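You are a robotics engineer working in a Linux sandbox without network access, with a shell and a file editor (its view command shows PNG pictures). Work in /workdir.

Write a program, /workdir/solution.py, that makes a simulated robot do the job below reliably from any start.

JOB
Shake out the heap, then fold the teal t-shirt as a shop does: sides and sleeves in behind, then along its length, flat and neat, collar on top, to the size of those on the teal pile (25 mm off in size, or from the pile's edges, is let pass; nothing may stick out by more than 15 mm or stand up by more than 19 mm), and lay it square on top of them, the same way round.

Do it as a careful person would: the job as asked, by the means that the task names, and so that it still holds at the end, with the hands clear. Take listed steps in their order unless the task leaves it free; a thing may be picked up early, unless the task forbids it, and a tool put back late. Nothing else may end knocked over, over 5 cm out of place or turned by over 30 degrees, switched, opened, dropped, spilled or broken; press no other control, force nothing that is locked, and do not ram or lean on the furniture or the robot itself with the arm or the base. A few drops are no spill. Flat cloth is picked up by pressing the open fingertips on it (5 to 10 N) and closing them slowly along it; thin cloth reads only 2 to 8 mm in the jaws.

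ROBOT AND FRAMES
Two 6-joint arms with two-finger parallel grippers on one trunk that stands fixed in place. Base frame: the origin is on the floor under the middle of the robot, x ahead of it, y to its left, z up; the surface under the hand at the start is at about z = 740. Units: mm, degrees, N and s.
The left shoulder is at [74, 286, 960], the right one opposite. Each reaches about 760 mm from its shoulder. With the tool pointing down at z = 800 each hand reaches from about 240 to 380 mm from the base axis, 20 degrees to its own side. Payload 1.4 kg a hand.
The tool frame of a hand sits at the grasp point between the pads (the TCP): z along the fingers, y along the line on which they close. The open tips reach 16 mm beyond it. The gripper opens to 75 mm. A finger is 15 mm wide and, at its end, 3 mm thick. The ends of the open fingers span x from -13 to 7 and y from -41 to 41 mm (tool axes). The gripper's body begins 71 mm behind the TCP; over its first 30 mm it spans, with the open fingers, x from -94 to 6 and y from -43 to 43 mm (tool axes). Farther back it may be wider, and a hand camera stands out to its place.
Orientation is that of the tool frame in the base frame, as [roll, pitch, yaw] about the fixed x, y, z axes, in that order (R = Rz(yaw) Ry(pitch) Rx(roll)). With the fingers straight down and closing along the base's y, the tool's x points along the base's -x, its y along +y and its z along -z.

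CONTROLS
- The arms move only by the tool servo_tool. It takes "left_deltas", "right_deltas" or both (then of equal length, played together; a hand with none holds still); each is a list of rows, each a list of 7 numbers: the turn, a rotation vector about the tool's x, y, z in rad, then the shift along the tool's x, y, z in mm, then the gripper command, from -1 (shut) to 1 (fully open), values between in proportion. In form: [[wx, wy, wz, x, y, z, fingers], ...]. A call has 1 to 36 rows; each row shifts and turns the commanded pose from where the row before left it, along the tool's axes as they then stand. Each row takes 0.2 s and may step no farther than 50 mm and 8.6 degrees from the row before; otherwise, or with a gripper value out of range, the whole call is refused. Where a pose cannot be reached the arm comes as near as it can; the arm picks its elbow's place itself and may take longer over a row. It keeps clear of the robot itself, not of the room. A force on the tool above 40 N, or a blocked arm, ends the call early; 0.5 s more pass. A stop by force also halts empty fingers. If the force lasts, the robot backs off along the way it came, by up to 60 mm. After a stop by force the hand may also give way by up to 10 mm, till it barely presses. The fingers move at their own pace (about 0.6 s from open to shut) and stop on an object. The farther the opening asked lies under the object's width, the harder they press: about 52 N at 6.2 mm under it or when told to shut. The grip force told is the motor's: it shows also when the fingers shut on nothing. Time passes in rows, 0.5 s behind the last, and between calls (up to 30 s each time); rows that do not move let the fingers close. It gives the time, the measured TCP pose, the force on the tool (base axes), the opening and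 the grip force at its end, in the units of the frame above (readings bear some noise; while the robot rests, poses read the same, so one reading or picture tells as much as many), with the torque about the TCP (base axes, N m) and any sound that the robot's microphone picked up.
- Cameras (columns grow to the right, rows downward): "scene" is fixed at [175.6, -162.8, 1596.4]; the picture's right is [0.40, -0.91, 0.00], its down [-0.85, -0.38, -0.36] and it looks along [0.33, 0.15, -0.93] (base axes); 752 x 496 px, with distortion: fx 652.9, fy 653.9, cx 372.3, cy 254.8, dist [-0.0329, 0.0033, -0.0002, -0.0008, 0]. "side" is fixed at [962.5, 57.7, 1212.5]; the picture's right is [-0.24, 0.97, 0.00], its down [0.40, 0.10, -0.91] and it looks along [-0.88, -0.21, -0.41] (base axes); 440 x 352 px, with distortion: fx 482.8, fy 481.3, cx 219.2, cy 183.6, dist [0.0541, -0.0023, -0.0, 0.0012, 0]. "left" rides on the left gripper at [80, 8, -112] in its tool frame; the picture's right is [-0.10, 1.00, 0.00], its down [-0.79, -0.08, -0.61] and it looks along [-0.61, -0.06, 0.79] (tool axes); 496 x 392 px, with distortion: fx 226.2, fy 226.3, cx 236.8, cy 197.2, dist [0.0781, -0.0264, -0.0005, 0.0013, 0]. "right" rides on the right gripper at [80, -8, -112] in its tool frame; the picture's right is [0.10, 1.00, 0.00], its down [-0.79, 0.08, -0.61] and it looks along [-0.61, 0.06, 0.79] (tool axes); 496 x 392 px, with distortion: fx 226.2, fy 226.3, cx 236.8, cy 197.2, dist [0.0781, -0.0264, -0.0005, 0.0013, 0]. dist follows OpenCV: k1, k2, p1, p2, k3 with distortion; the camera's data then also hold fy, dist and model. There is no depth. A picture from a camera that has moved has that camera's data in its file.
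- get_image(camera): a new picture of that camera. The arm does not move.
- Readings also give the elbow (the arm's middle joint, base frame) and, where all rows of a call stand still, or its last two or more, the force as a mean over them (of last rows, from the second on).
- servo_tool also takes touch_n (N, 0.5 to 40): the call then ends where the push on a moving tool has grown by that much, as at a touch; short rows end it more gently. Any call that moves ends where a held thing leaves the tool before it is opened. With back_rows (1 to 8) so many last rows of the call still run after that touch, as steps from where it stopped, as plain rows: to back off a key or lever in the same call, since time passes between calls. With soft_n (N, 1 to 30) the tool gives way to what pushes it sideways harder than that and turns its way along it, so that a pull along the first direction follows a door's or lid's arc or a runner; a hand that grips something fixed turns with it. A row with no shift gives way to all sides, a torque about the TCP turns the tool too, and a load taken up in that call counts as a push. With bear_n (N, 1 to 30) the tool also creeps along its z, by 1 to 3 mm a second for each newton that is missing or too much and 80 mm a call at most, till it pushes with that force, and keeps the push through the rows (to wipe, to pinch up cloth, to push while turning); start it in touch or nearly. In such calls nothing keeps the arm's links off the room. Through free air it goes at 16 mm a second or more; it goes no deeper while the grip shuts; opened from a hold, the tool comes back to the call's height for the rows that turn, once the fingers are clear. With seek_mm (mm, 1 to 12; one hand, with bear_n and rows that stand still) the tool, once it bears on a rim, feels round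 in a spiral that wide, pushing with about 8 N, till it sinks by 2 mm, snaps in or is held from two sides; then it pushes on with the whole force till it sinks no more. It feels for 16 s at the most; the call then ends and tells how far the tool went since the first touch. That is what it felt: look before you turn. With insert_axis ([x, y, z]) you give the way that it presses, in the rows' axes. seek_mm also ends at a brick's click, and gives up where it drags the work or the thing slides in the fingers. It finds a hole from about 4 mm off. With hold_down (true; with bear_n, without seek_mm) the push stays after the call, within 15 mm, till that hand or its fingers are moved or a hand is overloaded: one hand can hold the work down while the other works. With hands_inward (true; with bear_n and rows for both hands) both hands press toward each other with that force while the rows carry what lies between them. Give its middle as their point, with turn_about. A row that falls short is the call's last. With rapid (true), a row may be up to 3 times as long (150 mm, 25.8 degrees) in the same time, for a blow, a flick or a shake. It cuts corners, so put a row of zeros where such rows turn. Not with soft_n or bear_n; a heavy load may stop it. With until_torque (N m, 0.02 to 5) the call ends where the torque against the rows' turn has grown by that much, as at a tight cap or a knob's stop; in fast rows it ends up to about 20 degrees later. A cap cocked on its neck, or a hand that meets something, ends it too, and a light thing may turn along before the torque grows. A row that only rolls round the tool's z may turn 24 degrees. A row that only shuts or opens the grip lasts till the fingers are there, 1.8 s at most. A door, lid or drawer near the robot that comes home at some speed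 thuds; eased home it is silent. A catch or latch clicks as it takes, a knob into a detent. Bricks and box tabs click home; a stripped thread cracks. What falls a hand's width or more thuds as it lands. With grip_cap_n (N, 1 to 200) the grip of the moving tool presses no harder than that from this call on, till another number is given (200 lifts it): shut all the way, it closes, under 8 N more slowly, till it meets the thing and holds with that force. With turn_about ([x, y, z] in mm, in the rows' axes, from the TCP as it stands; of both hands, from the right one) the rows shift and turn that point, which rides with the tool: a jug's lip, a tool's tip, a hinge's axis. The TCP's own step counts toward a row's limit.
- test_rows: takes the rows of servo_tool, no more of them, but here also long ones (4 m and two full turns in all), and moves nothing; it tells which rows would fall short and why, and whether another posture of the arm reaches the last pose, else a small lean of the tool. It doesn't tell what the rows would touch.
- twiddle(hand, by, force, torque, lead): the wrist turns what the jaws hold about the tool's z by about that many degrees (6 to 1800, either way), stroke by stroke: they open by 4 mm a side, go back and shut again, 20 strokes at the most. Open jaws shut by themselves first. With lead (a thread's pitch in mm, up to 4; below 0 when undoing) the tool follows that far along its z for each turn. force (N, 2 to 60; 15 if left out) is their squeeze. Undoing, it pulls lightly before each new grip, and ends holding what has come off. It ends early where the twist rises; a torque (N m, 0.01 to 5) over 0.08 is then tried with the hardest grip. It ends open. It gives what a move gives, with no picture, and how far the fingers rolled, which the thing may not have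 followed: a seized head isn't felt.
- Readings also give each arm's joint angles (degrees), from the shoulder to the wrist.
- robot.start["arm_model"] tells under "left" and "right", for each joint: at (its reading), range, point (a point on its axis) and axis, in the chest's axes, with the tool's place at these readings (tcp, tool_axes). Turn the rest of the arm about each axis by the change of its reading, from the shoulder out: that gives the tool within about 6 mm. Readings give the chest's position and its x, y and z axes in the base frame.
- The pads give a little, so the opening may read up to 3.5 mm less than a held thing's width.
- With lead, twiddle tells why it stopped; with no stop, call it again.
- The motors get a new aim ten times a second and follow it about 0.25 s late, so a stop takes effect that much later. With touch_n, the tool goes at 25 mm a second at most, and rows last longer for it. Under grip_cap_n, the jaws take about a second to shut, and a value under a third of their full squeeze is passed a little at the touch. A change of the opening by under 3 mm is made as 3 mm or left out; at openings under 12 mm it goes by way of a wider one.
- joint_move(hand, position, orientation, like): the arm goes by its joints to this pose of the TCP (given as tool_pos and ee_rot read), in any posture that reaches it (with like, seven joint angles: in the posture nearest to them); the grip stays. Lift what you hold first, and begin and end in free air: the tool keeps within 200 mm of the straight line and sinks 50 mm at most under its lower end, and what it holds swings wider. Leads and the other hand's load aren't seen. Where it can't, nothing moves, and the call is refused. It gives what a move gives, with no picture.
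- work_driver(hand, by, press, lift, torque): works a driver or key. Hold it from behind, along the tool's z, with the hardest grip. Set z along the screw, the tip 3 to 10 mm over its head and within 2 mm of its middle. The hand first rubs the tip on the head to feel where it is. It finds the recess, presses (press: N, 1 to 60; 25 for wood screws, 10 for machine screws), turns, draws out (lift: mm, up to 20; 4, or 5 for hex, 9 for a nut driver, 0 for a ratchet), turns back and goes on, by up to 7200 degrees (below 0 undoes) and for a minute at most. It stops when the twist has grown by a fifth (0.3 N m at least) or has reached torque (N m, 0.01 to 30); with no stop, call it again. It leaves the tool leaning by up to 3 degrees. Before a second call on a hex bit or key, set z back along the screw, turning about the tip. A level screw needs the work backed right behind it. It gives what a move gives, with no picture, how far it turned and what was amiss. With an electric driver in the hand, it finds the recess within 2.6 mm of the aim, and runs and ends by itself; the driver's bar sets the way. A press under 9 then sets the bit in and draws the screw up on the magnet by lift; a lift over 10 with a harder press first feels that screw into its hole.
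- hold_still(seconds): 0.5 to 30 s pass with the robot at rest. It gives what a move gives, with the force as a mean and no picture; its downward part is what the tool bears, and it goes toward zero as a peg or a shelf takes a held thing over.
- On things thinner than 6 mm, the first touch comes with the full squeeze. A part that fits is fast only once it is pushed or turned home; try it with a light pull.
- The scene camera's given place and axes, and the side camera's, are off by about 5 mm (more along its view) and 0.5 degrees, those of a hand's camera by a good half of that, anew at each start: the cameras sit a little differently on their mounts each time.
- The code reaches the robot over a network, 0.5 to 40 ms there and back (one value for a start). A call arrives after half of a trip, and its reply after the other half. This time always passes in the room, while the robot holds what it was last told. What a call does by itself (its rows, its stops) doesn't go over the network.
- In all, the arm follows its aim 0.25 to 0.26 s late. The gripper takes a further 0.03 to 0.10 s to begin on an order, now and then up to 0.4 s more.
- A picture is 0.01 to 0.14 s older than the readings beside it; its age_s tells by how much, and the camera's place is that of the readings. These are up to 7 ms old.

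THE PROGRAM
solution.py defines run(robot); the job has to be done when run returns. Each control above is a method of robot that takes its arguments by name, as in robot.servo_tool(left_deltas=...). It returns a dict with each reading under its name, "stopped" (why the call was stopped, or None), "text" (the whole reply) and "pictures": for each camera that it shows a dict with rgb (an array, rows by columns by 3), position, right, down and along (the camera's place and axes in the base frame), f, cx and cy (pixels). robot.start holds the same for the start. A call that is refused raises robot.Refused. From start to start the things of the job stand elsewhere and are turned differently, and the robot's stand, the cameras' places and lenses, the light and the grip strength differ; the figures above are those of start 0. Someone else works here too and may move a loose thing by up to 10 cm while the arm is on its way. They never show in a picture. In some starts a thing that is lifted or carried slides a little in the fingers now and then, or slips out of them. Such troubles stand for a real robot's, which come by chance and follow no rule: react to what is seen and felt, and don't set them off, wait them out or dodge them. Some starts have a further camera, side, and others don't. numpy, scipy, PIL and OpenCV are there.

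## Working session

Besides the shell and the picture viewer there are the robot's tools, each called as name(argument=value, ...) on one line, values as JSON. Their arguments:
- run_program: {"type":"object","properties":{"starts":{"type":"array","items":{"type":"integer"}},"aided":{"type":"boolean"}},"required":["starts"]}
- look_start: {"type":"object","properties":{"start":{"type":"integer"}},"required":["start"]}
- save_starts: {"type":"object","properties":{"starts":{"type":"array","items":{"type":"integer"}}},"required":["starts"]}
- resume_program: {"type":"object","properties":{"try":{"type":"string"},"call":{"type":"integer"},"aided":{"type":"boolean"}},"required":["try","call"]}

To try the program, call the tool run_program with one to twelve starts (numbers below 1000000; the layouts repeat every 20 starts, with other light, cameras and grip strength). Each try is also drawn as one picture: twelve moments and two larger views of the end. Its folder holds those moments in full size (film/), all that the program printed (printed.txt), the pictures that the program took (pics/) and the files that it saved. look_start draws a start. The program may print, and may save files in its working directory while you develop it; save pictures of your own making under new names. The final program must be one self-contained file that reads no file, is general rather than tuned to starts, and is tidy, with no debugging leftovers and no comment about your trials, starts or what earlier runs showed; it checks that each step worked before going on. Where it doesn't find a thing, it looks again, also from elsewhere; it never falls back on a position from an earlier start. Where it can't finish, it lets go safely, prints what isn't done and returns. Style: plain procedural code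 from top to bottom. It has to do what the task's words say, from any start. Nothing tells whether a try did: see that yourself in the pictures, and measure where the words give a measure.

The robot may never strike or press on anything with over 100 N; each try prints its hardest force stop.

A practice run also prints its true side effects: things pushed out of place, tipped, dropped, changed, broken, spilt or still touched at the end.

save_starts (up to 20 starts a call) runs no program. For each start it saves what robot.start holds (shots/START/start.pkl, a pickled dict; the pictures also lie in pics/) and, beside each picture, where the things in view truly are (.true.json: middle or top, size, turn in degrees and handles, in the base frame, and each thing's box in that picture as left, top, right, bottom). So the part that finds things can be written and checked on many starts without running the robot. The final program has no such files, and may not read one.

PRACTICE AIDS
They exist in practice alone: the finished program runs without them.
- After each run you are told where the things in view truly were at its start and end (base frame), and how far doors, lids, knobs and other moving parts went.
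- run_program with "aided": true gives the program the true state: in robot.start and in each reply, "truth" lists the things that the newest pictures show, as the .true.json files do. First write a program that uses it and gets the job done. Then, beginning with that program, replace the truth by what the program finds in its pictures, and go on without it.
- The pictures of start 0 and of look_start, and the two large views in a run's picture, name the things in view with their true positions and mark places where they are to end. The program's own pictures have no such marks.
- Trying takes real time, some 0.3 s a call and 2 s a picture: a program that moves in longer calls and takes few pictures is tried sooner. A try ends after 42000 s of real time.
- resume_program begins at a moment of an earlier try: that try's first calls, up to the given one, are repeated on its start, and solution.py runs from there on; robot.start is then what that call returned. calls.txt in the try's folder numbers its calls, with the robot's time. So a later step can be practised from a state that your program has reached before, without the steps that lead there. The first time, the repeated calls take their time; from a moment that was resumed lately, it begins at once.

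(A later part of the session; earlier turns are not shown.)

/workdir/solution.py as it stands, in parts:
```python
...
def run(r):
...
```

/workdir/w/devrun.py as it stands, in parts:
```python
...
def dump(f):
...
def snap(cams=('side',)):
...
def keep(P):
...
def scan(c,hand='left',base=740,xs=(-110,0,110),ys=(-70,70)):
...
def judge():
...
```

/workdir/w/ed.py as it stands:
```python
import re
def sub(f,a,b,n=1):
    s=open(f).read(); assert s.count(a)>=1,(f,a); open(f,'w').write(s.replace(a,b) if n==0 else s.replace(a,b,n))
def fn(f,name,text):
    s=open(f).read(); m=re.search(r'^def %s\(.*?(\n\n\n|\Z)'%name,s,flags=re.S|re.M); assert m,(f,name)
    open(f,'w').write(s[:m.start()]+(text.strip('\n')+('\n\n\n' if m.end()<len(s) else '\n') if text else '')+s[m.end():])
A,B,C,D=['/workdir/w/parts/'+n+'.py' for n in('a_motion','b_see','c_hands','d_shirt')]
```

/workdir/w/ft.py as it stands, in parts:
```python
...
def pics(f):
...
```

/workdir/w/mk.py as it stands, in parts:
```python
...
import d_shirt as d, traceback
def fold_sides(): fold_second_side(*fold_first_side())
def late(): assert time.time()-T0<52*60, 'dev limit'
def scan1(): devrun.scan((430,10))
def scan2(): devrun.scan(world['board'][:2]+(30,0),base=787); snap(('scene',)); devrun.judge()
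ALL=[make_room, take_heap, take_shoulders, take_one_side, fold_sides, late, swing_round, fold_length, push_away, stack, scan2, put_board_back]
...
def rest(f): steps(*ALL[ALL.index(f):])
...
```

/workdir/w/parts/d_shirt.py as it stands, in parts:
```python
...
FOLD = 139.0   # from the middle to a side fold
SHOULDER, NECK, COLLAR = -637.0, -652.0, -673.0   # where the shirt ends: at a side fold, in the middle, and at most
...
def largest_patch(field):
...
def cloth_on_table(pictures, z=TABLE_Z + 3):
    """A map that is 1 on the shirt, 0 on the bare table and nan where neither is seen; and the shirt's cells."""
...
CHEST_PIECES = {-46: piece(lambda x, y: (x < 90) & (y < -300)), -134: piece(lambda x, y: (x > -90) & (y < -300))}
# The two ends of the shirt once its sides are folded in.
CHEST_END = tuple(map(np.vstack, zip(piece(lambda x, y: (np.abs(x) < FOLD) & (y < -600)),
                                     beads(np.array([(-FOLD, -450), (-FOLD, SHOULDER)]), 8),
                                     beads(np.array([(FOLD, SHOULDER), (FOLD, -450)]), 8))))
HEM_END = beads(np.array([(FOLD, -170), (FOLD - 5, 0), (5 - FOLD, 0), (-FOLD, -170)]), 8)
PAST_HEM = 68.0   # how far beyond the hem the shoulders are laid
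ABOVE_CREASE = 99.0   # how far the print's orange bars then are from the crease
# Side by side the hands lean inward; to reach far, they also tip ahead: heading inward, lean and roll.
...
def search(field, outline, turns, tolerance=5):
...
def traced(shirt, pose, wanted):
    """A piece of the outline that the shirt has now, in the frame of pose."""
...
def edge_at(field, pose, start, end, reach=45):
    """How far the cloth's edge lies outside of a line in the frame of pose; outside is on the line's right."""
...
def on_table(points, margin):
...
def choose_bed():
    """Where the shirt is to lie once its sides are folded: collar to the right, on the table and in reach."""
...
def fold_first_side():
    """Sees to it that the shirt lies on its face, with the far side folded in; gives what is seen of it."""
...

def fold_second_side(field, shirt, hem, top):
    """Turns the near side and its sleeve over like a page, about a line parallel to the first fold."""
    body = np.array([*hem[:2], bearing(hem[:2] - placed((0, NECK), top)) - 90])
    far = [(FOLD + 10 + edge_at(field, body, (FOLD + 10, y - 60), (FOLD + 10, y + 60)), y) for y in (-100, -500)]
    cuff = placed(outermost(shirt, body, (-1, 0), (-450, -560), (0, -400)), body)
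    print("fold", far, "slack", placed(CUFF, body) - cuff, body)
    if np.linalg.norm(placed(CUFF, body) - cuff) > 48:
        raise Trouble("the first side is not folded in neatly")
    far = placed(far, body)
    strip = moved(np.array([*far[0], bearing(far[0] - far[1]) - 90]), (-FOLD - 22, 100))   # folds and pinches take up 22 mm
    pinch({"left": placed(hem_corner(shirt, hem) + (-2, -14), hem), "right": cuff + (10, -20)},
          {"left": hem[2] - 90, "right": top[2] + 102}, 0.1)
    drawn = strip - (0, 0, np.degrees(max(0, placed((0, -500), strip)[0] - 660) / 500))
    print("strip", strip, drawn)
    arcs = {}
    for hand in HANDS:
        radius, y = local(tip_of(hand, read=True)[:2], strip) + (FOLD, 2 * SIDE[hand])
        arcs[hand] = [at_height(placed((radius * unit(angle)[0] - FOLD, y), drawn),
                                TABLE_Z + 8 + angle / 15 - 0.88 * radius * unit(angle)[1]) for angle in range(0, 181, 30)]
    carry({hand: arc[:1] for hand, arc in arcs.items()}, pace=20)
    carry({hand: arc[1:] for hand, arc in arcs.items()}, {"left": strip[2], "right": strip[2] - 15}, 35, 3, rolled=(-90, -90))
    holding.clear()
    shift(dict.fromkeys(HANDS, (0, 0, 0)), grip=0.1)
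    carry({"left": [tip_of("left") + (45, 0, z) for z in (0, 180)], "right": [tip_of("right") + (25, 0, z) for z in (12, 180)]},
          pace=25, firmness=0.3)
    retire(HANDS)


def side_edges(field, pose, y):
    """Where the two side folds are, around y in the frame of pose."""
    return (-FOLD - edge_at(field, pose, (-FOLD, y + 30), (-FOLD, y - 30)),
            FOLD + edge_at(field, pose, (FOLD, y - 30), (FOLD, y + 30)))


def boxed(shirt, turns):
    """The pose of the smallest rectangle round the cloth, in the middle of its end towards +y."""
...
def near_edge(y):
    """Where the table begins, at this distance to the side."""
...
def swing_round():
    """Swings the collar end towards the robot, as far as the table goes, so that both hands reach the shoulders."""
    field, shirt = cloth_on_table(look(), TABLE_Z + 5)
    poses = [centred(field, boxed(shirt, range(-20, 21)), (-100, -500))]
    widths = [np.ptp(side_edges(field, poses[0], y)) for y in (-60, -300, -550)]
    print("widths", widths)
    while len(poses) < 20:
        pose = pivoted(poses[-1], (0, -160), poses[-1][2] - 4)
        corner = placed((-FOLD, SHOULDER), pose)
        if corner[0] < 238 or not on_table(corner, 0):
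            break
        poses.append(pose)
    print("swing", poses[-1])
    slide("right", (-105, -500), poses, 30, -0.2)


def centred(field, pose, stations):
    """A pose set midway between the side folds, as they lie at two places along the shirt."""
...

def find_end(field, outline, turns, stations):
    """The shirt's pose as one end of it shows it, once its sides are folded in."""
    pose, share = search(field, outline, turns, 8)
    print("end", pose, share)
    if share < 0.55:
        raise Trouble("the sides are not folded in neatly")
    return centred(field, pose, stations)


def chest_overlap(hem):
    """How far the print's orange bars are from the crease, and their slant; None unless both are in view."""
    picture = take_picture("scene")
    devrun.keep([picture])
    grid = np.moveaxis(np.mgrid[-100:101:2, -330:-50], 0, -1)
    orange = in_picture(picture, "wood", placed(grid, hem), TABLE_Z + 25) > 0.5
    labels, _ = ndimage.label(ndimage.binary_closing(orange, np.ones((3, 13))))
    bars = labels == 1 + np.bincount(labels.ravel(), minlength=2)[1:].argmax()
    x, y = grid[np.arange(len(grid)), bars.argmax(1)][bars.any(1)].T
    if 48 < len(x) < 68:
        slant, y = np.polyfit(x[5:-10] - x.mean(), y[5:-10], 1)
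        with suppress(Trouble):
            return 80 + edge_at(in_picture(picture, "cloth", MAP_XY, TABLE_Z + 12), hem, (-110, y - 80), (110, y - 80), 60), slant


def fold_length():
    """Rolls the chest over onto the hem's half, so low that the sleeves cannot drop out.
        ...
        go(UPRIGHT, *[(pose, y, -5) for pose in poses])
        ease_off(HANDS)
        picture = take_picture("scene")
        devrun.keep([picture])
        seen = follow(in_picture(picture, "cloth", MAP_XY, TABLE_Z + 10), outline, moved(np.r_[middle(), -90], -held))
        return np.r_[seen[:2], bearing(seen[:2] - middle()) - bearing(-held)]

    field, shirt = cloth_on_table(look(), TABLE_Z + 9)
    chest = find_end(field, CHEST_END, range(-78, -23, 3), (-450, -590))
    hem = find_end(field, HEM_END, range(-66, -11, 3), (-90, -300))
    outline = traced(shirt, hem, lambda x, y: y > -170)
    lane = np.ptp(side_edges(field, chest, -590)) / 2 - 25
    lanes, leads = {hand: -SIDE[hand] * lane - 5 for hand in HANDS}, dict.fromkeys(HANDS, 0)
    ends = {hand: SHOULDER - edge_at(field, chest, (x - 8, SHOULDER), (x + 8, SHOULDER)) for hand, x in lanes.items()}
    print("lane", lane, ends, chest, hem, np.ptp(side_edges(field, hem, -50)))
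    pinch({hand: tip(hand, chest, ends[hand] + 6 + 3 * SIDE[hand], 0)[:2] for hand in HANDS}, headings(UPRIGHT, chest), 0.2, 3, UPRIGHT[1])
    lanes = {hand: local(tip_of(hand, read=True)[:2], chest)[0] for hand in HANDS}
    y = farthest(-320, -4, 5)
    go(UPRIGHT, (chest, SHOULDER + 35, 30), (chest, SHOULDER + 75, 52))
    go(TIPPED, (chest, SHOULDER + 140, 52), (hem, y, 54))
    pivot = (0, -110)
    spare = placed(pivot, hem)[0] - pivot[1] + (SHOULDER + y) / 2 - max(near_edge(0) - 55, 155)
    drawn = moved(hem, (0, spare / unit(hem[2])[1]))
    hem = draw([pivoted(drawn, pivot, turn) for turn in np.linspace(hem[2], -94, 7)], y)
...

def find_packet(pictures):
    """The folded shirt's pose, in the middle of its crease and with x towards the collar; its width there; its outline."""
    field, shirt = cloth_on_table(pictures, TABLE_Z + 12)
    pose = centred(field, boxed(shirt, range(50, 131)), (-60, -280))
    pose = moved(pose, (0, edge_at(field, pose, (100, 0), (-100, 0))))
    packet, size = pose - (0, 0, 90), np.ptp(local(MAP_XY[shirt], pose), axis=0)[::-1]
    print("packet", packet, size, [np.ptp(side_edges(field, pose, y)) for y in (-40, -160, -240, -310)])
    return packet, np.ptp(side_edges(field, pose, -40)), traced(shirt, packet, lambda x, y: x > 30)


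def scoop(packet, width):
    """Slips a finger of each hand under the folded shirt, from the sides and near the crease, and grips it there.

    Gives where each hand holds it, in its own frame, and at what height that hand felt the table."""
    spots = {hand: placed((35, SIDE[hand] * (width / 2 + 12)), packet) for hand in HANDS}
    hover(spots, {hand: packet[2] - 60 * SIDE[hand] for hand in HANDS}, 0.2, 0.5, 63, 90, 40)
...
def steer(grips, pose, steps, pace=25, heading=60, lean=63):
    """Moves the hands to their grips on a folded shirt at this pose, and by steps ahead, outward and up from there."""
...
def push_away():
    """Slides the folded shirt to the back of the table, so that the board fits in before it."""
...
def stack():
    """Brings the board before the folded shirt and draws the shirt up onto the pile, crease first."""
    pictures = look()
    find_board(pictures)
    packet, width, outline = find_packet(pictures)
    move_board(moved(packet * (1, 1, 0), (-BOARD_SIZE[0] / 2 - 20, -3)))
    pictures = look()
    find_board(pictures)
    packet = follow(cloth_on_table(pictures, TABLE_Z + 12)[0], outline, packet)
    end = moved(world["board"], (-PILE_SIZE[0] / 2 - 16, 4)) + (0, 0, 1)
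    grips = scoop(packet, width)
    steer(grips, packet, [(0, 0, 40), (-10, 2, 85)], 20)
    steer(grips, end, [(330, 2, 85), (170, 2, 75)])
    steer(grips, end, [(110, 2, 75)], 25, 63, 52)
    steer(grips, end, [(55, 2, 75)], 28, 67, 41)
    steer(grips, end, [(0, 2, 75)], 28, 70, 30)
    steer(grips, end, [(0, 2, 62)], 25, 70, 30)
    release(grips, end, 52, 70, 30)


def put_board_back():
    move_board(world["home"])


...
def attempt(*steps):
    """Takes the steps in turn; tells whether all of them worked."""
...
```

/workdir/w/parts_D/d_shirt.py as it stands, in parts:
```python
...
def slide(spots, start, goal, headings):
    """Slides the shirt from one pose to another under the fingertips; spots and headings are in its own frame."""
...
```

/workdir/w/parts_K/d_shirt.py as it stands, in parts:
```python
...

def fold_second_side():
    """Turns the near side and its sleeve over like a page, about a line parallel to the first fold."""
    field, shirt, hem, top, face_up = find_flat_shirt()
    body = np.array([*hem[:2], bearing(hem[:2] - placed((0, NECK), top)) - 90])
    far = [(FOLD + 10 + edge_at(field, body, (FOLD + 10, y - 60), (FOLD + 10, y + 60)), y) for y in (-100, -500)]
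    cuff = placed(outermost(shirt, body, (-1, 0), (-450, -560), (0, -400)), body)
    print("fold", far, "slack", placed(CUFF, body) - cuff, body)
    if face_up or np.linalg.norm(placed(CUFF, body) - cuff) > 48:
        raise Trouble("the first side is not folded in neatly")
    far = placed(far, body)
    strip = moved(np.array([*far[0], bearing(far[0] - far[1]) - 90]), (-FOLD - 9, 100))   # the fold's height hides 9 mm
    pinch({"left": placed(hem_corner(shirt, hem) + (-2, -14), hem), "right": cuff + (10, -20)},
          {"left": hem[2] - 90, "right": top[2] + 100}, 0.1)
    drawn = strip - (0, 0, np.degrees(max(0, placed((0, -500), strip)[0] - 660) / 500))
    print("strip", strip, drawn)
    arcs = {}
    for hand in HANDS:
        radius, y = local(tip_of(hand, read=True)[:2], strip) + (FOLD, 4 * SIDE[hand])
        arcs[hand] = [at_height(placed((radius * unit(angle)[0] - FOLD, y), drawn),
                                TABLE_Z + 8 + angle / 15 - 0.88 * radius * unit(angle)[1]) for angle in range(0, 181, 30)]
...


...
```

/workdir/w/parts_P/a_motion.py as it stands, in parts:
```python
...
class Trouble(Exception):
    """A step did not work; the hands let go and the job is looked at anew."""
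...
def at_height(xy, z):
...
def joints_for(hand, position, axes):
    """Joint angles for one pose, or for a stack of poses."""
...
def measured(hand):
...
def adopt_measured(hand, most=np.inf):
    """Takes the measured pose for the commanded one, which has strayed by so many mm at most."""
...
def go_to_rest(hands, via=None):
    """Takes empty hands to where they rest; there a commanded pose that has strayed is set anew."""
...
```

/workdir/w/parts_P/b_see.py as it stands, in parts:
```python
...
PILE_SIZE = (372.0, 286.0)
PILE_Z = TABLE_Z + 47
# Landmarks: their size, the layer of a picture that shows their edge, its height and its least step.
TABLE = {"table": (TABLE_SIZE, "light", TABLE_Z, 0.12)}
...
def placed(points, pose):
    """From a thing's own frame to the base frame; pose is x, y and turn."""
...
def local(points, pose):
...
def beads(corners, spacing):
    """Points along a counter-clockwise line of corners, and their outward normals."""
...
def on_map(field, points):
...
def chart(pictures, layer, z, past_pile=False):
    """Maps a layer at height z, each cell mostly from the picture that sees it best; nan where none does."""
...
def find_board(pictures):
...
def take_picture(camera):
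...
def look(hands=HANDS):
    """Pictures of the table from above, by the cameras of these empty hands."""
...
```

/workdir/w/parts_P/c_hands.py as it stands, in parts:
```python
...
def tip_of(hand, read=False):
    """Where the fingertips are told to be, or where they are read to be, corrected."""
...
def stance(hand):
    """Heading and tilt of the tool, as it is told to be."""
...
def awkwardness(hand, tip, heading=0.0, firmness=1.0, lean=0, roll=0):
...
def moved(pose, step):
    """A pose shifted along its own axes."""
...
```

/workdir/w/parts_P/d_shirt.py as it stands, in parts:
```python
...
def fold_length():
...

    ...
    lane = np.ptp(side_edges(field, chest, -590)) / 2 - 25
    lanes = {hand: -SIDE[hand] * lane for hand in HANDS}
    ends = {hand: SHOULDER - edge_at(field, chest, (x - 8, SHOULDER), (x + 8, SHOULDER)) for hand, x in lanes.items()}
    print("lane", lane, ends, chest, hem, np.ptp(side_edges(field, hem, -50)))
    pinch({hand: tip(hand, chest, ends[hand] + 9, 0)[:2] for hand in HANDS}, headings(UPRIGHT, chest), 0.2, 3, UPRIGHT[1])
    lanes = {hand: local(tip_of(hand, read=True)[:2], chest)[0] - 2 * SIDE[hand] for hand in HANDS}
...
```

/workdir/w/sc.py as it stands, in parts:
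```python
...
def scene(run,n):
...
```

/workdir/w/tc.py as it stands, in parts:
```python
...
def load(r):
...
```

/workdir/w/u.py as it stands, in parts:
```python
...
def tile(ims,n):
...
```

```bash
cd /workdir/w; python3 - <<'E'
from ed import *
sub(D,"-SIDE[hand] * lane - 5 for","-SIDE[hand] * lane for")
sub(D,"ends[hand] + 6 + 3 * SIDE[hand], 0)","ends[hand] + 9, 0)")
E
cat > /tmp/t7.py <<'E'
import glob,re,c_hands,sc
d.devrun.keep=lambda *a:0; V=1
d.devrun.snap=lambda *a:V and print('   ',*[(tip_of(h),np.array(stance(h))) for h in HANDS])
def setw(f): W,E=pickle.load(open(f'runs/{f}.pkl','rb'))[1:3]; world.update(W); errors.update(E); holding.clear(); d.look=lambda *a:pics(f)
for run,l1,l2,sn in (('083_start165',155,174,('83_165',180)),('083_start177',157,175,('83_177',178)),('080_start156',154,172,('80_156',178))):
    A=dict(aim); S=sc.scene(*sn); aim.update(A)
    setw(f'{run}/look_{l1}'); L=[pics(f'{run}/look_{l2}')[0],S,S,S]; d.take_picture=lambda c:L.pop(0)
    fold_length()
for y in (80,120,160): print([(x,round(awkwardness('left',np.array([x,y,767.]),-42,1,43,-57),1)) for x in range(740,820,10)])
E
cd ..; python3 w/ft.py 077_start130/st/116 "$(cat /tmp/t7.py)" 2>&1 | sed 's/array//g' | cut -c1-200
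```

```text
end [716.9 282.6 -30.8] 0.6588235294117647
end [720.3 263.7 -30.6] 0.7272727272727272
lane 123.5 {'left': -646.5, 'right': -640.5} [724.8 277.5 -32.5] [712.5 268.3 -30.8] 289.5
   CLASH? -1 link upper 7 [ 260. -216.  891.] [ 492. -323.  881.]
   CLASH? 10 link upper 0 [ 261. -216.  830.] [ 492. -323.  821.]
   CLASH? 13 link upper 0 [ 262. -216.  777.] [ 492. -323.  769.]
   CLASH? 28 link upper 0 [ 258. -208.  740.] [ 486. -323.  738.]
    (([ 309.2, -124. ,  792. ]), ([-42.5,  21. ])) (([ 521.1, -259.1,  792. ]), ([112.5,  18. ]))
    (([433.2,  62.2, 794. ]), ([12.2, 39. ])) (([649. , -66.3, 794. ]), ([76.2, 42. ]))
    (([433.2,  62.2, 736. ]), ([17.2, 39. ])) (([649. , -66.3, 736. ]), ([76.2, 42. ]))
    (([323.4,  99.8, 735. ]), ([-89.,  27.])) (([ 305.9, -150.8,  735. ]), ([81., 30.]))
follow [634.6 -34.5 -90. ] [689.2  39.3 -88. ] 0.7222222222222222
stroke {'left': -134.58119872378734, 'right': 116.63693931851454} -320.0 [579.8  45.4 -30.8] [689.2  39.3 -78.6]
    (([623.4, 163.3, 845. ]), ([-30.6,  39. ])) (([673.1, -83. , 845. ]), ([53.4, 42. ]))
overlap -40 114.5 5.53992293201406
    (([628. , 164.2, 860. ]), ([-30.6,  39. ])) (([668.4, -83.9, 860. ]), ([53.4, 42. ]))
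overlap -40.0 114.5 5.53992293201406
    (([632.7, 165.2, 860. ]), ([-30.6,  39. ])) (([663.7, -84.9, 860. ]), ([53.4, 42. ]))
overlap -40.0 {'left': 9.552961672473874, 'right': -9.552961672473874}
    (([662.9, 167.2, 767. ]), ([-30.6,  39. ])) (([692.3, -75. , 767. ]), ([53.4, 42. ]))
overlap (114.5, 0.09668989547038333)
end [805.1 271.4 -43.2] 0.6823529411764706
end [764.2 295.6 -34.1] 0.8
lane 120.0 {'left': -639.0, 'right': -646.0} [786.7 288.2 -41. ] [766.2 293.5 -37.6] 275.5
    (([320.1, -50.8, 792. ]), ([-41.,  24.])) (([ 504.5, -211.3,  792. ]), ([119.,  18.]))
    (([468.4, 119. , 794. ]), ([ 5.4, 39. ])) (([662. , -30.2, 794. ]), ([74.4, 42. ]))
    (([468.4, 119. , 736. ]), ([10.4, 39. ])) (([662. , -30.2, 736. ]), ([79.4, 45. ]))
    (([323. , 122.3, 735. ]), ([-94.,  27.])) (([ 306. , -121.6,  735. ]), ([81., 30.]))
follow [634.5  -6.8 -90. ] [685.   37.  -90.5] 0.9552238805970149
stroke {'left': -129.38093587436566, 'right': 115.08231115675167} -320.0 [590.6  65.7 -37.6] [685.   37.  -83.1]
    (([629.6, 160.6, 845. ]), ([-35.1,  39. ])) (([659.2, -82. , 845. ]), ([48.9, 39. ]))
overlap -40 60.0 0.0
    (([687.7, 167.7, 860. ]), ([-35.1,  39. ])) (([717.2, -75. , 860. ]), ([48.9, 48. ]))
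overlap 18.5 89.25 0.0
    (([707.1, 170. , 860. ]), ([-35.1,  39. ])) (([736.6, -72.6, 860. ]), ([48.9, 54. ]))
overlap 38.0 {'left': 0.0, 'right': 0.0}
    (([737.3, 169.7, 767. ]), ([-35.1,  45. ])) (([765.9, -65. , 767. ]), ([43.9, 60. ]))
overlap None
end [734.8 309.4 -34. ] 0.7176470588235294
end [743.7 296.8 -31.2] 0.9736842105263158
lane 119.5 {'left': -634.0, 'right': -642.0} [767.6 285.7 -37.8] [749.3 292.8 -34.6] 279.5
    (([320. , -78.3, 792. ]), ([-42.8,  24. ])) (([ 512.3, -227.6,  792. ]), ([117.2,  18. ]))
    (([460.5, 103.2, 794. ]), ([ 8.4, 39. ])) (([660.9, -34.9, 794. ]), ([77.4, 39. ]))
    (([460.5, 103.2, 736. ]), ([13.4, 39. ])) (([660.9, -34.9, 736. ]), ([77.4, 42. ]))
    (([323.1, 109.7, 735. ]), ([-94.,  27.])) (([ 306.1, -133. ,  735. ]), ([81., 30.]))
follow [634.6 -20.2 -90. ] [683.5  39.5 -86.8] 0.9710144927536232
stroke {'left': -130.22098732383523, 'right': 113.14911959939108} -320.0 [585.9  55.8 -34.6] [683.5  39.5 -80.6]
    (([622.7, 161.4, 845. ]), ([-32.6,  39. ])) (([662.6, -78.7, 845. ]), ([51.4, 39. ]))
overlap -40 98.0 -14.351329540079242
    (([612.4, 159.7, 860. ]), ([-32.6,  39. ])) (([675.8, -76.5, 860. ]), ([51.4, 39. ]))
overlap -38.5 98.0 -14.351329540079242
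    (([602.5, 158.1, 860. ]), ([-32.6,  39. ])) (([689.6, -74.2, 860. ]), ([51.4, 39. ]))
overlap -36.5 {'left': -23.94569226025296, 'right': 23.94569226025296}
    (([632.8, 159. , 767. ]), ([-32.6,  39. ])) (([718.6, -65.3, 767. ]), ([51.4, 42. ]))
overlap (98.0, -0.2504779525131063)
[(740, 0.3), (750, 0.6), (760, 1.2), (770, 2.0), (780, 2.9), (790, 4.3), (800, inf), (810, inf)]
[(740, 0.1), (750, 0.3), (760, 0.6), (770, 1.1), (780, 1.8), (790, 2.9), (800, 4.2), (810, inf)]
[(740, 0.0), (750, 0.2), (760, 0.4), (770, 0.8), (780, 1.3), (790, 2.1), (800, 3.1), (810, 4.7)]
```

```bash
cd /workdir/w; cat > t_lay.py <<'E'
from vl import *
L={}
for f in sorted(glob.glob('/workdir/runs/*/st/*.pkl')):
    s=int(f.split('/')[-3].split('start')[1]); 
    if s%20 in L and L[s%20][0]==f.split('/')[-3]: continue
    try: W=pickle.load(open(f,'rb'))['world']
    except Exception: continue
    if 'table' in W and 'board' in W: L[s%20]=(f.split('/')[-3],W['table'],W.get('home',W['board']))
for f in sorted(glob.glob('cal_*.pkl')):
    k=int(f[4:6])%20
    if k not in L:
        X=pickle.load(open(f,'rb')); W=[x for x in X if isinstance(x,dict) and 'table' in x]
        if W: L[k]=(f,W[0]['table'],W[0]['board'])
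for k in sorted(L):
    world['table']=L[k][1]; print(k,*L[k],choose_bed(),'near',near_edge(0),near_edge(-200),'left',max(y for y in range(100,900,5) if on_table((600,y),0)))
pickle.dump(L,open('layouts.pkl','wb'))
E
python3 t_lay.py; cat caps.py
```

```text
0 081_start160 [ 553.  -422.3  -14.6] [ 360.6 -517.9  -13.8] [445. 235.   0.] near 250 198 left 285
1 073_start81 [ 540.1 -380.7   -7.4] [ 363.4 -506.4   -8.6] [445. 290.   0.] near 187 161 left 315
2 076_start102 [ 562.8 -366.1   -3.8] [ 391.4 -537.7    4.2] [445. 290.   0.] near 187 174 left 330
4 079_start144 [ 535.3 -421.7  -11.7] [ 343.8 -599.    -5.1] [445. 240.   0.] near 215 173 left 275
5 083_start165 [ 523.9 -398.8   -8.8] [ 344.6 -548.9  -11.6] [445. 265.   0.] near 181 150 left 295
6 075_start86 [ 602.  -309.     2.1] [ 434.1 -491.6    3.7] [445. 290.   0.] near 191 198 left 390
7 024_start27 [ 521.1 -408.8  -11.6] [ 331.1 -579.4    1.1] [445. 250.   0.] near 197 156 left 285
8 080_start148 [ 550.5 -332.    -1.2] [ 397.7 -527.4   -7.8] [445. 290.   0.] near 158 154 left 365
9 cal_29.pkl [ 536.8 -385.    -7.5] [ 362.6 -573.9  -10.6] [445. 285.   0.] near 184 158 left 310
10 077_start130 [ 646.1 -223.7    7.5] [ 502.  -397.4   14.7] [445. 290.   0.] near 213 240 left 475
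12 073_start32 [ 645.8 -154.6   14.2] [ 545.7 -381.9   13.3] [445. 290.   0.] near 194 245 left 555
13 079_start133 [ 644.1 -194.8    9.7] [ 575.5 -345.1   16.6] [445. 290.   0.] near 205 240 left 505
14 cal_34.pkl [ 650.3 -170.8   12.3] [ 518.2 -383.6    9.4] [445. 290.   0.] near 204 248 left 530
15 076_start115 [ 583.2 -309.6    0.5] [ 411.2 -526.5    4.9] [445. 290.   0.] near 181 183 left 390
16 080_start156 [ 617.6 -292.9    2.3] [ 475.3 -472.5   -7.6] [445. 290.   0.] near 206 214 left 405
17 083_start177 [ 579.1 -367.7   -4. ] [ 415.8 -531.1    5.1] [445. 290.   0.] near 204 190 left 330
18 069_start58 [ 631.1 -211.8   10.3] [ 510.9 -418.8   19.1] [445. 290.   0.] near 186 223 left 490
19 081_start159 [ 663.2 -171.7   12.4] [ 541.  -370.7   19.2] [445. 290.   0.] near 217 260 left 530
import sys; sys.path[:0]=['/workdir/w','/workdir/w/parts']
from c_hands import *
NAMES=['upper','fore','link','wrist','body','finger','cam']
def segs(hand,q):
    turn,lift,elbow,wp=np.radians(q[:4]); out=np.array([np.cos(turn),np.sin(turn),0]); d=lambda a:np.sin(a)*out+np.cos(a)*UP
    s=shoulder(hand)+20*out; e=s+264*d(lift); w1=e+252.3*d(lift+elbow-np.radians(13.76)); w2=w1+74*d(lift+elbow+wp)
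    p,A=pose_for(hand,np.array(q,float)); T=lambda *v:p+A@np.array(v,float)
    return np.array([(s,e),(e,w1),(w1,w2),(w2,T(-44,0,-100)),(T(-80,0,-85),T(-5,0,-85)),(T(-20,0,-70),T(0,0,10)),(T(-10,0,-112),T(80,8*SIDE[hand],-112))])
def dists(ql,qr):
    t=np.linspace(0,1,13)[:,None]; L,R=[s[:,None,0]*(1-t)+s[:,None,1]*t for s in (segs('left',ql),segs('right',qr))]
    return np.linalg.norm(L[:,None,:,None]-R[None,:,None,:],axis=-1).min((2,3))
RAD=np.full(7,55.)
try: RAD=np.load('/workdir/w/rad.npy')
except Exception: pass
def clearance(ql,qr):
    D=dists(ql,qr)-RAD[:,None]-RAD; i=np.unravel_index(D.argmin(),D.shape); return D[i],NAMES[i[0]],NAMES[i[1]]
```

```bash
cd /workdir/w; python3 - <<'E'
from ed import *
sub(D,'''    print("swing", poses[-1])
    slide("right", (-105, -500), poses, 30, -0.2)''','''    leftward = max(0, -150 - placed((-FOLD, SHOULDER), poses[-1])[1])   # the left hand cannot reach under the right arm
    print("swing", poses[-1], leftward)
    slide("right", (-105, -500), poses + np.linspace(0, (0, leftward, 0), len(poses)), 30, -0.2)''')
fn(D,'find_end','''
def find_strip(field):
    """The shirt's pose as its chest and as its lower half show it, once its sides are folded in."""
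    pose, share = search(field, CHEST_END, range(-78, -17, 3), 8)
    print("end", pose, share)
    if share < 0.5:
        raise Trouble("the sides are not folded in neatly")
    chest = centred(field, pose, (-450, -590))
    return chest, centred(field, centred(field, chest, (-330, -480)), (-150, -330))
''')
sub(D,'''    chest = find_end(field, CHEST_END, range(-78, -23, 3), (-450, -590))
    hem = find_end(field, HEM_END, range(-66, -11, 3), (-90, -300))
    outline = traced(shirt, hem, lambda x, y: y > -170)''','''    chest, hem = find_strip(field)
    outline = traced(shirt, hem, lambda x, y: y > -200)''')
sub(D,'''HEM_END = beads(np.array([(FOLD, -170), (FOLD - 5, 0), (5 - FOLD, 0), (-FOLD, -170)]), 8)
PAST_HEM = 68.0 ''','''PAST_HEM = 62.0 ''')
sub(D,"# The two ends of the shirt once","# The collar's end of the shirt once")
fn(D,'chest_overlap','''
def find_print(pictures, hem):
    """How far the print's orange bars are from the crease, and their slant; None unless both are in view."""
    devrun.keep(pictures)
    grid = np.moveaxis(np.mgrid[-100:101:2, -330:-50], 0, -1)
    orange = on_map(chart(pictures, "wood", TABLE_Z + 25), placed(grid, hem)) > 0.5
    labels, _ = ndimage.label(ndimage.binary_closing(orange, np.ones((3, 13))))
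    bars = labels == 1 + np.bincount(labels.ravel(), minlength=2)[1:].argmax()
    x, y = grid[np.arange(len(grid)), bars.argmax(1)][bars.any(1)].T
    if 48 < len(x) < 72:
        slant, y = np.polyfit(x[5:-10] - x.mean(), y[5:-10], 1)
        with suppress(Trouble):
            return 80 + edge_at(chart(pictures, "cloth", TABLE_Z + 12), hem, (-110, y - 80), (110, y - 80), 60), slant
''')
sub(D,'chest_overlap(hem)','find_print([take_picture("scene")], hem)',0)
sub(D,'''    steer(grips, end, [(330, 2, 85), (170, 2, 75)])
    steer(grips, end, [(110, 2, 75)], 25, 63, 52)
    steer(grips, end, [(55, 2, 75)], 28, 67, 41)
    steer(grips, end, [(0, 2, 75)], 28, 70, 30)
    steer(grips, end, [(0, 2, 62)], 25, 70, 30)
''','''    steer(grips, end, [(330, 2, 85), (170, 2, 112)])   # held high, it does not drag the pile's top shirt along
    steer(grips, end, [(45, 2, 112)], 25, 70, 30)
    steer(grips, end, [(12, 2, 90), (0, 2, 62)], 20, 70, 30)
''')
E
cat > t_pk.py <<'E'
from vl import *
import d_shirt as d, types
d.devrun=types.SimpleNamespace(keep=lambda *a:0)
for f in ['083_start165/look_155','083_start177/look_157','080_start156/look_154','077_start130/look_154']:
    P,t=load(f'/workdir/runs/{f}.pkl'); print(f,find_strip(cloth_on_table(P,749)[0]))
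for f in ['083_start165/look_198','083_start165/look_240','080_start156/look_191','080_start156/look_233','077_start130/look_211','077_start130/look_226','077_start130/look_257']:
    P,t=load(f'/workdir/runs/{f}.pkl'); print(f); packet,w,o=find_packet(P)
    field,shirt=cloth_on_table(P,752); x,y=local(MAP_XY[shirt],packet).T
    print('   L',[round(y[abs(x-s)<8].max()) for s in range(20,int(x.max())-8,20)]); print('   R',[round(-y[abs(x-s)<8].min()) for s in range(20,int(x.max())-8,20)])
    print('   ',find_print(P,moved(packet,(250,0))-(0,0,90)))
E
python3 t_pk.py
```

```text
end [716.9 282.6 -30.8] 0.6588235294117647
083_start165/look_155 (array([724.8, 277.5, -32.5]), array([721.1, 279.7, -31.2]))
end [805.1 271.4 -43.2] 0.6823529411764706
083_start177/look_157 (array([786.7, 288.2, -41. ]), array([771.4, 300.7, -37.7]))
end [734.8 309.4 -34. ] 0.7176470588235294
080_start156/look_154 (array([767.6, 285.7, -37.8]), array([752.9, 296.5, -34.8]))
end [789.2 278.5 -43. ] 0.7647058823529411
077_start130/look_154 (array([823.8, 242.7, -48.3]), array([785.6, 280.6, -40.6]))
083_start165/look_198
packet [449.7  20.1   5.9] [367.5 305.5] [287.0, 295.0, 292.0, 276.5]
   L [143, 144, 144, 145, 145, 146, 147, 147, 150, 150, 149, 145, 145, 143, 138, 131, -35]
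   R [143, 143, 145, 145, 146, 146, 146, 148, 149, 150, 151, 148, 143, 143, 141, 139, 151]
    (112.0, 0.20222672064777314)
083_start165/look_240
packet [601.4  13.6  10.4] [377.5 308.4] [282.5, 298.0, 295.0, 277.5]
   L [136, 141, 142, 151, 151, 153, 152, 151, 150, 151, 151, 149, 146, 144, 138, 136, 131, -78]
   R [138, 142, 143, 143, 145, 146, 147, 147, 149, 149, 149, 147, 144, 143, 141, 142, 153, 156]
    (110.0, 0.15030364372469646)
080_start156/look_191
packet [446.5  42.3  -3.4] [335.7 292. ] [282.0, 290.0, 282.0, 272.0]
   L [140, 141, 147, 146, 144, 146, 144, 145, 144, 143, 141, 139, 139, 139, 136, 134]
   R [139, 143, 144, 143, 144, 143, 144, 143, 145, 144, 145, 141, 140, 136, 140, 139]
    (93.0, -0.041172595520422774)
080_start156/look_233
packet [606.8  35.1  -4.4] [344. 297.] [281.0, 294.0, 283.0, 270.5]
   L [137, 141, 143, 145, 148, 147, 147, 147, 146, 143, 142, 141, 140, 136, 136, 135]
   R [139, 140, 143, 144, 146, 147, 147, 146, 147, 148, 147, 143, 141, 134, 138, 137]
    (87.0, -0.08949964763918303)
077_start130/look_211
packet [322.5 125.9  -0.1] [367.7 315.1] [281.0, 300.5, 314.0, 267.0]
   L [139, 139, 142, 142, 142, 142, 142, 142, 142, 145, 145, 145, 145, 147, 145, 145, 142]
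   R [138, 138, 141, 143, 146, 151, 156, 158, 163, 165, 168, 168, 168, 165, 123, 120, 115]
    (101.0, -0.026653561517114354)
077_start130/look_226
packet [334.1  12.2  -0.9] [368.3 311.2] [282.0, 294.0, 310.0, 266.5]
   L [141, 143, 141, 139, 139, 137, 138, 138, 138, 141, 142, 144, 145, 145, 145, 143, 123]
   R [142, 142, 139, 139, 143, 148, 152, 155, 157, 161, 164, 166, 166, 165, 125, 120, 117]
    (102.5, 0.0038508003624272004)
077_start130/look_257
packet [599.5  35.3  -5.4] [365.4 312.6] [273.0, 294.5, 310.0, 264.5]
   L [133, 137, 139, 139, 139, 139, 139, 140, 140, 140, 144, 145, 145, 146, 145, 145, 131]
   R [134, 137, 140, 143, 148, 152, 153, 154, 157, 160, 163, 165, 167, 166, 123, 119, 116]
    (99.0, -0.13487561785916774)
```

```bash
cd /workdir/w; python3 - <<'E'
from ed import *
fn(D,'find_packet','''
def find_packet(pictures):
    """The folded shirt's pose, in the middle of its crease and with x towards the collar; its width there; its outline."""
    field, shirt = cloth_on_table(pictures, TABLE_Z + 12)
    pose = centred(field, boxed(shirt, range(50, 131)), (-60, -280))
    pose = moved(pose, (0, edge_at(field, pose, (100, 0), (-100, 0))))
    packet = pose - (0, 0, 90)
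    sides = np.array([side_edges(field, pose, y, 12) for y in range(-30, -300, -20)])
    distance, _ = find_print(pictures, moved(packet, (250, 0)) - (0, 0, 90)) or (0, 0)
    print("packet", packet, distance, _, sides.T.round().astype(int).tolist())
    if (np.ptp(sides, axis=0).max() > 28 or np.ptp(sides) > PILE_SIZE[1] + LEEWAY + 3
            or np.median(np.ptp(sides, axis=1)) < PILE_SIZE[1] - LEEWAY or abs(distance + 4 - ABOVE_CREASE) > LEEWAY):
        raise Trouble("the shirt is not folded neatly to the size of the pile")
    return packet, np.ptp(sides[0]), traced(shirt, packet, lambda x, y: x > 30)
''')
fn(D,'side_edges','''
def side_edges(field, pose, y, span=30):
    """Where the two side folds are, around y in the frame of pose."""
    return (-FOLD - edge_at(field, pose, (-FOLD, y + span), (-FOLD, y - span)),
            FOLD + edge_at(field, pose, (FOLD, y - span), (FOLD, y + span)))
''')
sub(D,"ABOVE_CREASE = 99.0","LEEWAY = 25.0   # how far the folded shirt may be off the pile's size and edges\nABOVE_CREASE = 99.0")
s=open(D).read()
a="PAST_HEM = 62.0   # how far beyond the hem the shoulders are laid\n"; b="LEEWAY = 25.0   # how far the folded shirt may be off the pile's size and edges\n"
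s=s.replace(a+b,b+a); open(D,'w').write(s)
sub(D,'def find_print(pictures, hem):','def find_print(pictures, hem, z=TABLE_Z):')
sub(D,'chart(pictures, "wood", TABLE_Z + 25)','chart(pictures, "wood", z + 25)')
sub(D,'chart(pictures, "cloth", TABLE_Z + 12), hem','chart(pictures, "cloth", z + 12), hem')
sub(D,'''def fold_second_side(field, shirt, hem, top):
    """Turns the near side and its sleeve over like a page, about a line parallel to the first fold."""
''','''def fold_second_side():
    """Turns the near side and its sleeve over like a page, about a line parallel to the first fold."""
    field, shirt, hem, top = fold_first_side()
''')
sub(D,'''def put_board_back():''','''def check_pile():
    """Checks that all cloth lies within the pile's edges, with the print on top and the right way round."""
    pictures = look()
    find_board(pictures)
    pile = moved(world["board"], PILE_OFFSET)
    cloth = local(MAP_XY[largest_patch(chart(pictures, "cloth", PILE_Z))], pile)
    beyond = np.r_[cloth.max(0), -cloth.min(0)] - np.tile(PILE_SIZE, 2) / 2
    distance, _ = find_print(pictures, moved(pile, (64, 0)) - (0, 0, 90), PILE_Z) or (0, 0)
    print("pile", beyond, distance, _)
    if np.abs(beyond).max() > LEEWAY + 5 or abs(distance - ABOVE_CREASE) > LEEWAY + 5:
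        raise Trouble("the shirt does not lie square on the pile")


def put_board_back():''')
sub(D,'''end = moved(world["board"], (-PILE_SIZE[0] / 2 - 16, 4)) + (0, 0, 1)''','''end = moved(world["board"], PILE_OFFSET - (PILE_SIZE[0] / 2 + 9, 0)) + (0, 0, 1)   # the hands lag by 9 mm''')
sub(B,"PILE_Z = TABLE_Z + 47\n","PILE_OFFSET = np.array([-7.0, 4.0])   # where the pile's top shirt lies on the board\nPILE_Z = TABLE_Z + 47\n")
s=open(D).read()
s+='''

def wake(machine):
    """Takes the robot over and brings its hands to where they rest."""
    global robot
    robot = machine
    readings.update(robot.start)
    for hand in HANDS:
        aim[hand] = [measured(hand), None, -1.0]
        adopt_measured(hand)
    with suppress(Trouble, robot.Refused):
        go_to_rest(HANDS, {hand: joints_for(hand, at_height(aim[hand][0], max(aim[hand][0][2], 1000)), aim[hand][1])
                           for hand in HANDS})


def run(robot):
    wake(robot)
    if not any(attempt(find_bearings) for _ in range(3)):
        print("Not done: the shirt is untouched, as the table and the pile were not found.")
        return
    world["home"], world["bed"] = world["board"], choose_bed()
    stacked = any(attempt(make_room, take_heap, take_shoulders, take_one_side, fold_second_side, swing_round, fold_length,
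                          push_away, stack) for _ in range(6))
    if not stacked:
        print("Not done: the shirt is not folded and not on the pile.")
    elif not attempt(check_pile):
        print("Not done: the shirt is folded, but it does not lie square on the pile.")
    if not any(attempt(put_board_back) for _ in range(2)):
        print("Not done: the pile is not back in its place.")
'''
open(D,'w').write(s)
sub('mk.py',"def fold_sides(): fold_second_side(*fold_first_side())\n","")
sub('mk.py',"fold_sides","fold_second_side")
sub('mk.py',"def scan2(): devrun.scan(world['board'][:2]+(30,0),base=787); snap(('scene',)); devrun.judge()","def scan2(): snap(('scene','side')); devrun.judge(); attempt(check_pile)")
E
python3 t_pk.py 2>&1 | grep -v '^   [LR]'; grep -h "pile in board" ../runs/*/log.txt | sed 's/.*pile in/pile in/'; python3 - <<'E'
import json,glob,numpy as np
for s in range(20):
    T={}
    for f in glob.glob(f'/workdir/shots/{s}/pics/*.true.json'):
        for t in json.load(open(f))['things']:
            if 'folded' in t['name'] or 'board' in t['name']: T[t['name'][:5]+str(round(t['centre'][2]/10))]=t
    b=T.get('shirt74')
    if b:
        c,sn=np.cos(np.radians(b['yaw']+90)),np.sin(np.radians(b['yaw']+90))
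        print(s,[(k,(np.subtract(t['centre'],b['centre'])[:2]@np.array([[c,-sn],[sn,c]])).round().tolist(),t['yaw']-b['yaw']) for k,t in T.items() if t is not b])
E
```

```text
end [716.9 282.6 -30.8] 0.6588235294117647
083_start165/look_155 (array([724.8, 277.5, -32.5]), array([721.1, 279.7, -31.2]))
end [805.1 271.4 -43.2] 0.6823529411764706
083_start177/look_157 (array([786.7, 288.2, -41. ]), array([771.4, 300.7, -37.7]))
end [734.8 309.4 -34. ] 0.7176470588235294
080_start156/look_154 (array([767.6, 285.7, -37.8]), array([752.9, 296.5, -34.8]))
end [789.2 278.5 -43. ] 0.7647058823529411
077_start130/look_154 (array([823.8, 242.7, -48.3]), array([785.6, 280.6, -40.6]))
083_start165/look_198
packet [449.7  20.1   5.9] 112.0 0.20222672064777314 [[-144, -144, -145, -146, -146, -147, -147, -148, -150, -150, -149, -144, -143, -142], [143, 144, 144, 145, 146, 148, 148, 148, 149, 151, 147, 145, 144, 140]]
    (112.0, 0.20222672064777314)
083_start165/look_240
packet [601.4  13.6  10.4] 110.0 0.15030364372469646 [[-141, -143, -143, -144, -145, -147, -147, -147, -149, -149, -148, -145, -143, -142], [138, 142, 145, 151, 152, 152, 151, 151, 150, 151, 149, 146, 145, 141]]
    (110.0, 0.15030364372469646)
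080_start156/look_191
packet [446.5  42.3  -3.4] 93.0 -0.041172595520422774 [[-140, -143, -143, -143, -143, -144, -144, -144, -145, -144, -142, -140, -137, -136], [139, 141, 145, 146, 146, 146, 146, 146, 144, 142, 140, 140, 141, 137]]
    (93.0, -0.041172595520422774)
080_start156/look_233
packet [606.8  35.1  -4.4] 87.0 -0.08949964763918303 [[-139, -141, -144, -144, -146, -146, -147, -146, -147, -147, -144, -141, -137, -134], [140, 141, 143, 146, 147, 146, 147, 147, 145, 142, 141, 140, 138, 137]]
    (87.0, -0.08949964763918303)
077_start130/look_211
packet [322.5 125.9  -0.1] 101.0 -0.026653561517114354 [[-140, -140, -143, -144, -148, -153, -156, -160, -164, -167, -168, -168, -167, -125], [141, 141, 142, 142, 142, 142, 143, 143, 144, 145, 146, 146, 147, 147]]
Traceback (most recent call last):
  File "/workdir/w/t_pk.py", line 7, in <module>
    P,t=load(f'/workdir/runs/{f}.pkl'); print(f); packet,w,o=find_packet(P)
                                                             ~~~~~~~~~~~^^^
  File "/workdir/w/parts/d_shirt.py", line 496, in find_packet
    raise Trouble("the shirt is not folded neatly to the size of the pile")
a_motion.Trouble: the shirt is not folded neatly to the size of the pile
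pile in board [-29.7   4.2] 1.4091557832700499
pile in board [-6.8  4. ] 1.4855683598608795
0 [('folde78', [-8.0, 4.0], 1.0), ('folde76', [-2.0, -1.0], -1.0)]
1 [('folde78', [-8.0, 4.0], 2.0), ('folde76', [-2.0, -1.0], -1.0)]Traceback (most recent call last):
  File "<stdin>", line 10, in <module>
KeyError: 'yaw'
```

```bash
cd /workdir; cat > w/build.py <<'E'
"""build.py [out]: joins the parts into one file without the debugging lines"""
import re,sys,glob,ast
out=sys.argv[1] if len(sys.argv)>1 else '/workdir/solution.py'
T=[]
for f in sorted(glob.glob('/workdir/w/parts/?_*.py')):
    L=[l for l in open(f).read().split('\n') if not re.match(r'''from \w_\w+ import \*|\s*devrun\.|\s*print\(["']\w+["'],''',l)]
    T.append('\n'.join(L).strip('\n'))
s=open('/workdir/w/head.txt').read()+'\n\n\n'.join(T)+'\n'; open(out,'w').write(s); tree=ast.parse(s)
names=[n.id for n in ast.walk(tree) if isinstance(n,ast.Name) and isinstance(n.ctx,ast.Load)]
for n in ast.walk(tree):
    if isinstance(n,ast.FunctionDef):
        if n.name not in names and n.name!='run': print('unused def',n.name)
        ld={m.id for m in ast.walk(n) if isinstance(m,ast.Name) and isinstance(m.ctx,ast.Load)}
        for v in {m.id for m in ast.walk(n) if isinstance(m,ast.Name) and isinstance(m.ctx,ast.Store)}|{a.arg for a in n.args.args}:
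            if v not in ld and v not in('_','robot'): print('unused',v,'in',n.name)
for n in tree.body:
    if isinstance(n,ast.Assign):
        for m in ast.walk(n.targets[0]):
            if isinstance(m,ast.Name) and m.id not in names: print('unused const',m.id)
print(len(s.split('\n')),'lines; longest',max(map(len,s.split('\n'))))
E
cat > w/head.txt <<'E'
"""Shakes out a heaped t-shirt, folds it as a shop does and lays it on the pile.

The cameras first find the table and the pile, and by them how the soft arms truly stand. The pile's board is slid
aside. The shirt is shaken and regripped till it hangs by its shoulders, laid on its face with one side folded in, and
the other side is turned over. The chest is rolled over the hem. The board is brought before the folded shirt, which
is drawn up onto the pile, and then the board is slid back to where it stood.
"""
E
python3 w/build.py /tmp/sol.py
cat > /tmp/t8.py <<'E'
import glob,re,c_hands,sc
d.devrun.keep=lambda *a:0; V=1
d.devrun.snap=lambda *a:V and print('   ',*[(tip_of(h),np.array(stance(h))) for h in HANDS])
def setw(f): W,E=pickle.load(open(f'runs/{f}.pkl','rb'))[1:3]; world.update(W); errors.update(E); holding.clear(); d.look=lambda *a:pics(f)
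setw('083_start165/look_140'); swing_round()
fp=d.find_packet; d.find_packet=lambda P:(lambda r:(r[0]-(60,50,0),)+r[1:])(fp(P))
setw('083_start165/look_198'); push_away(); d.find_packet=fp
setw('083_start165/look_240'); d.move_board=lambda g:(print(g),setw('083_start165/look_283')); stack()
E
python3 w/ft.py 077_start130/st/116 "$(cat /tmp/t8.py)" 2>&1 | sed 's/array//g' | cut -c1-200
```

```text
unused def in_range
unused widths in swing_round
1384 lines; longest 137
widths [285.5, 281.0, 293.0]
swing [761.8 245.5 -39.3] 9.78265330616074
packet [449.7  20.1   5.9] 112.0 0.20222672064777314 [[-144, -144, -145, -146, -146, -147, -147, -148, -150, -150, -149, -144, -143, -142], [143, 144, 144, 145, 146, 148, 148, 148, 149, 151, 147, 145,
    (([413.5, 100.8, 741. ]), ([-54.1,  60. ])) (([ 439.6, -152.9,  741. ]), ([65.9, 63. ]))
    (([419.3,  73.2, 741. ]), ([-54.1,  60. ])) (([ 439.7, -124.7,  741. ]), ([65.9, 63. ]))
grips {'left': ([ 34. , 113.5, 724. ]), 'right': ([  34. , -113.5,  724. ])}
    (([411.9,  86.5, 730. ]), ([-54.1,  60. ])) (([ 435.2, -139.3,  730. ]), ([65.9, 63. ]))
    (([642. , 110.3, 730. ]), ([-54.1,  60. ])) (([ 665.2, -115.5,  730. ]), ([60.9, 63. ]))
    (([642. , 110.3, 730. ]), ([-54.1,  60. ])) (([ 664.5, -186. ,  784. ]), ([60.9, 63. ]))
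    (([642. , 110.3, 730. ]), ([-54.1,  60. ])) (([ 668.7, -100.1,  722. ]), ([55.9, 54. ]))
    (([626.8, 179.1, 784. ]), ([-44.1,  57. ])) (([ 668.7, -100.1,  722. ]), ([55.9, 54. ]))
    (([626.8, 179.1, 784. ]), ([-44.1,  57. ])) (([ 668.7, -100.1,  784. ]), ([55.9, 54. ]))
    (([ 414. ,  197.4, 1004. ]), ([-60.,  36.])) (([ 414. , -209.6, 1004. ]), ([60., 36.]))
packet [601.4  13.6  10.4] 110.0 0.15030364372469646 [[-141, -143, -143, -144, -145, -147, -147, -147, -149, -149, -148, -145, -143, -142], [138, 142, 145, 151, 152, 152, 151, 151, 150, 151, 149, 146,
[385.4  10.6   0. ]
follow [601.4  13.6  10.4] [601.4  13.2  10.4] 0.8956521739130435
    (([615.6, 141.3, 741. ]), ([-49.6,  63. ])) (([ 660.1, -101.6,  741. ]), ([60.4, 57. ]))
    (([623.6, 114.3, 741. ]), ([-49.6,  57. ])) (([658. , -73.6, 741. ]), ([60.4, 57. ]))
grips {'left': ([ 34. , 109.5, 724. ]), 'right': ([  34. , -109.5,  724. ])}
    (([605. , 127.2, 809. ]), ([-49.6,  60. ])) (([645.1, -92.2, 809. ]), ([65.4, 60. ]))
    (([402.8, 127.1, 836. ]), ([-63.5,  60. ])) (([389.3, -95.5, 836. ]), ([56.5, 60. ]))
    (([278. , 134.7, 836. ]), ([-73.5,  39. ])) (([264.5, -87.9, 836. ]), ([66.5, 39. ]))
    (([233.1, 137.5, 786. ]), ([-78.5,  27. ])) (([219.6, -85.1, 786. ]), ([76.5, 27. ]))
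    (([233.1, 137.5, 786. ]), ([-78.5,  27. ])) (([ 207.5, -152.5,  836. ]), ([91.5, 27. ]))
    (([233.1, 137.5, 786. ]), ([-78.5,  27. ])) (([225.6, -68.5, 774. ]), ([76.5, 18. ]))
    (([229.3, 205.8, 836. ]), ([-83.5,  27. ])) (([225.6, -68.5, 774. ]), ([76.5, 18. ]))
    (([229.3, 205.8, 836. ]), ([-83.5,  27. ])) (([225.6, -68.5, 836. ]), ([71.5, 24. ]))
    (([ 414. ,  227.7, 1004. ]), ([-70.,  27.])) (([ 414. , -171.3, 1004. ]), ([70., 27.]))
```

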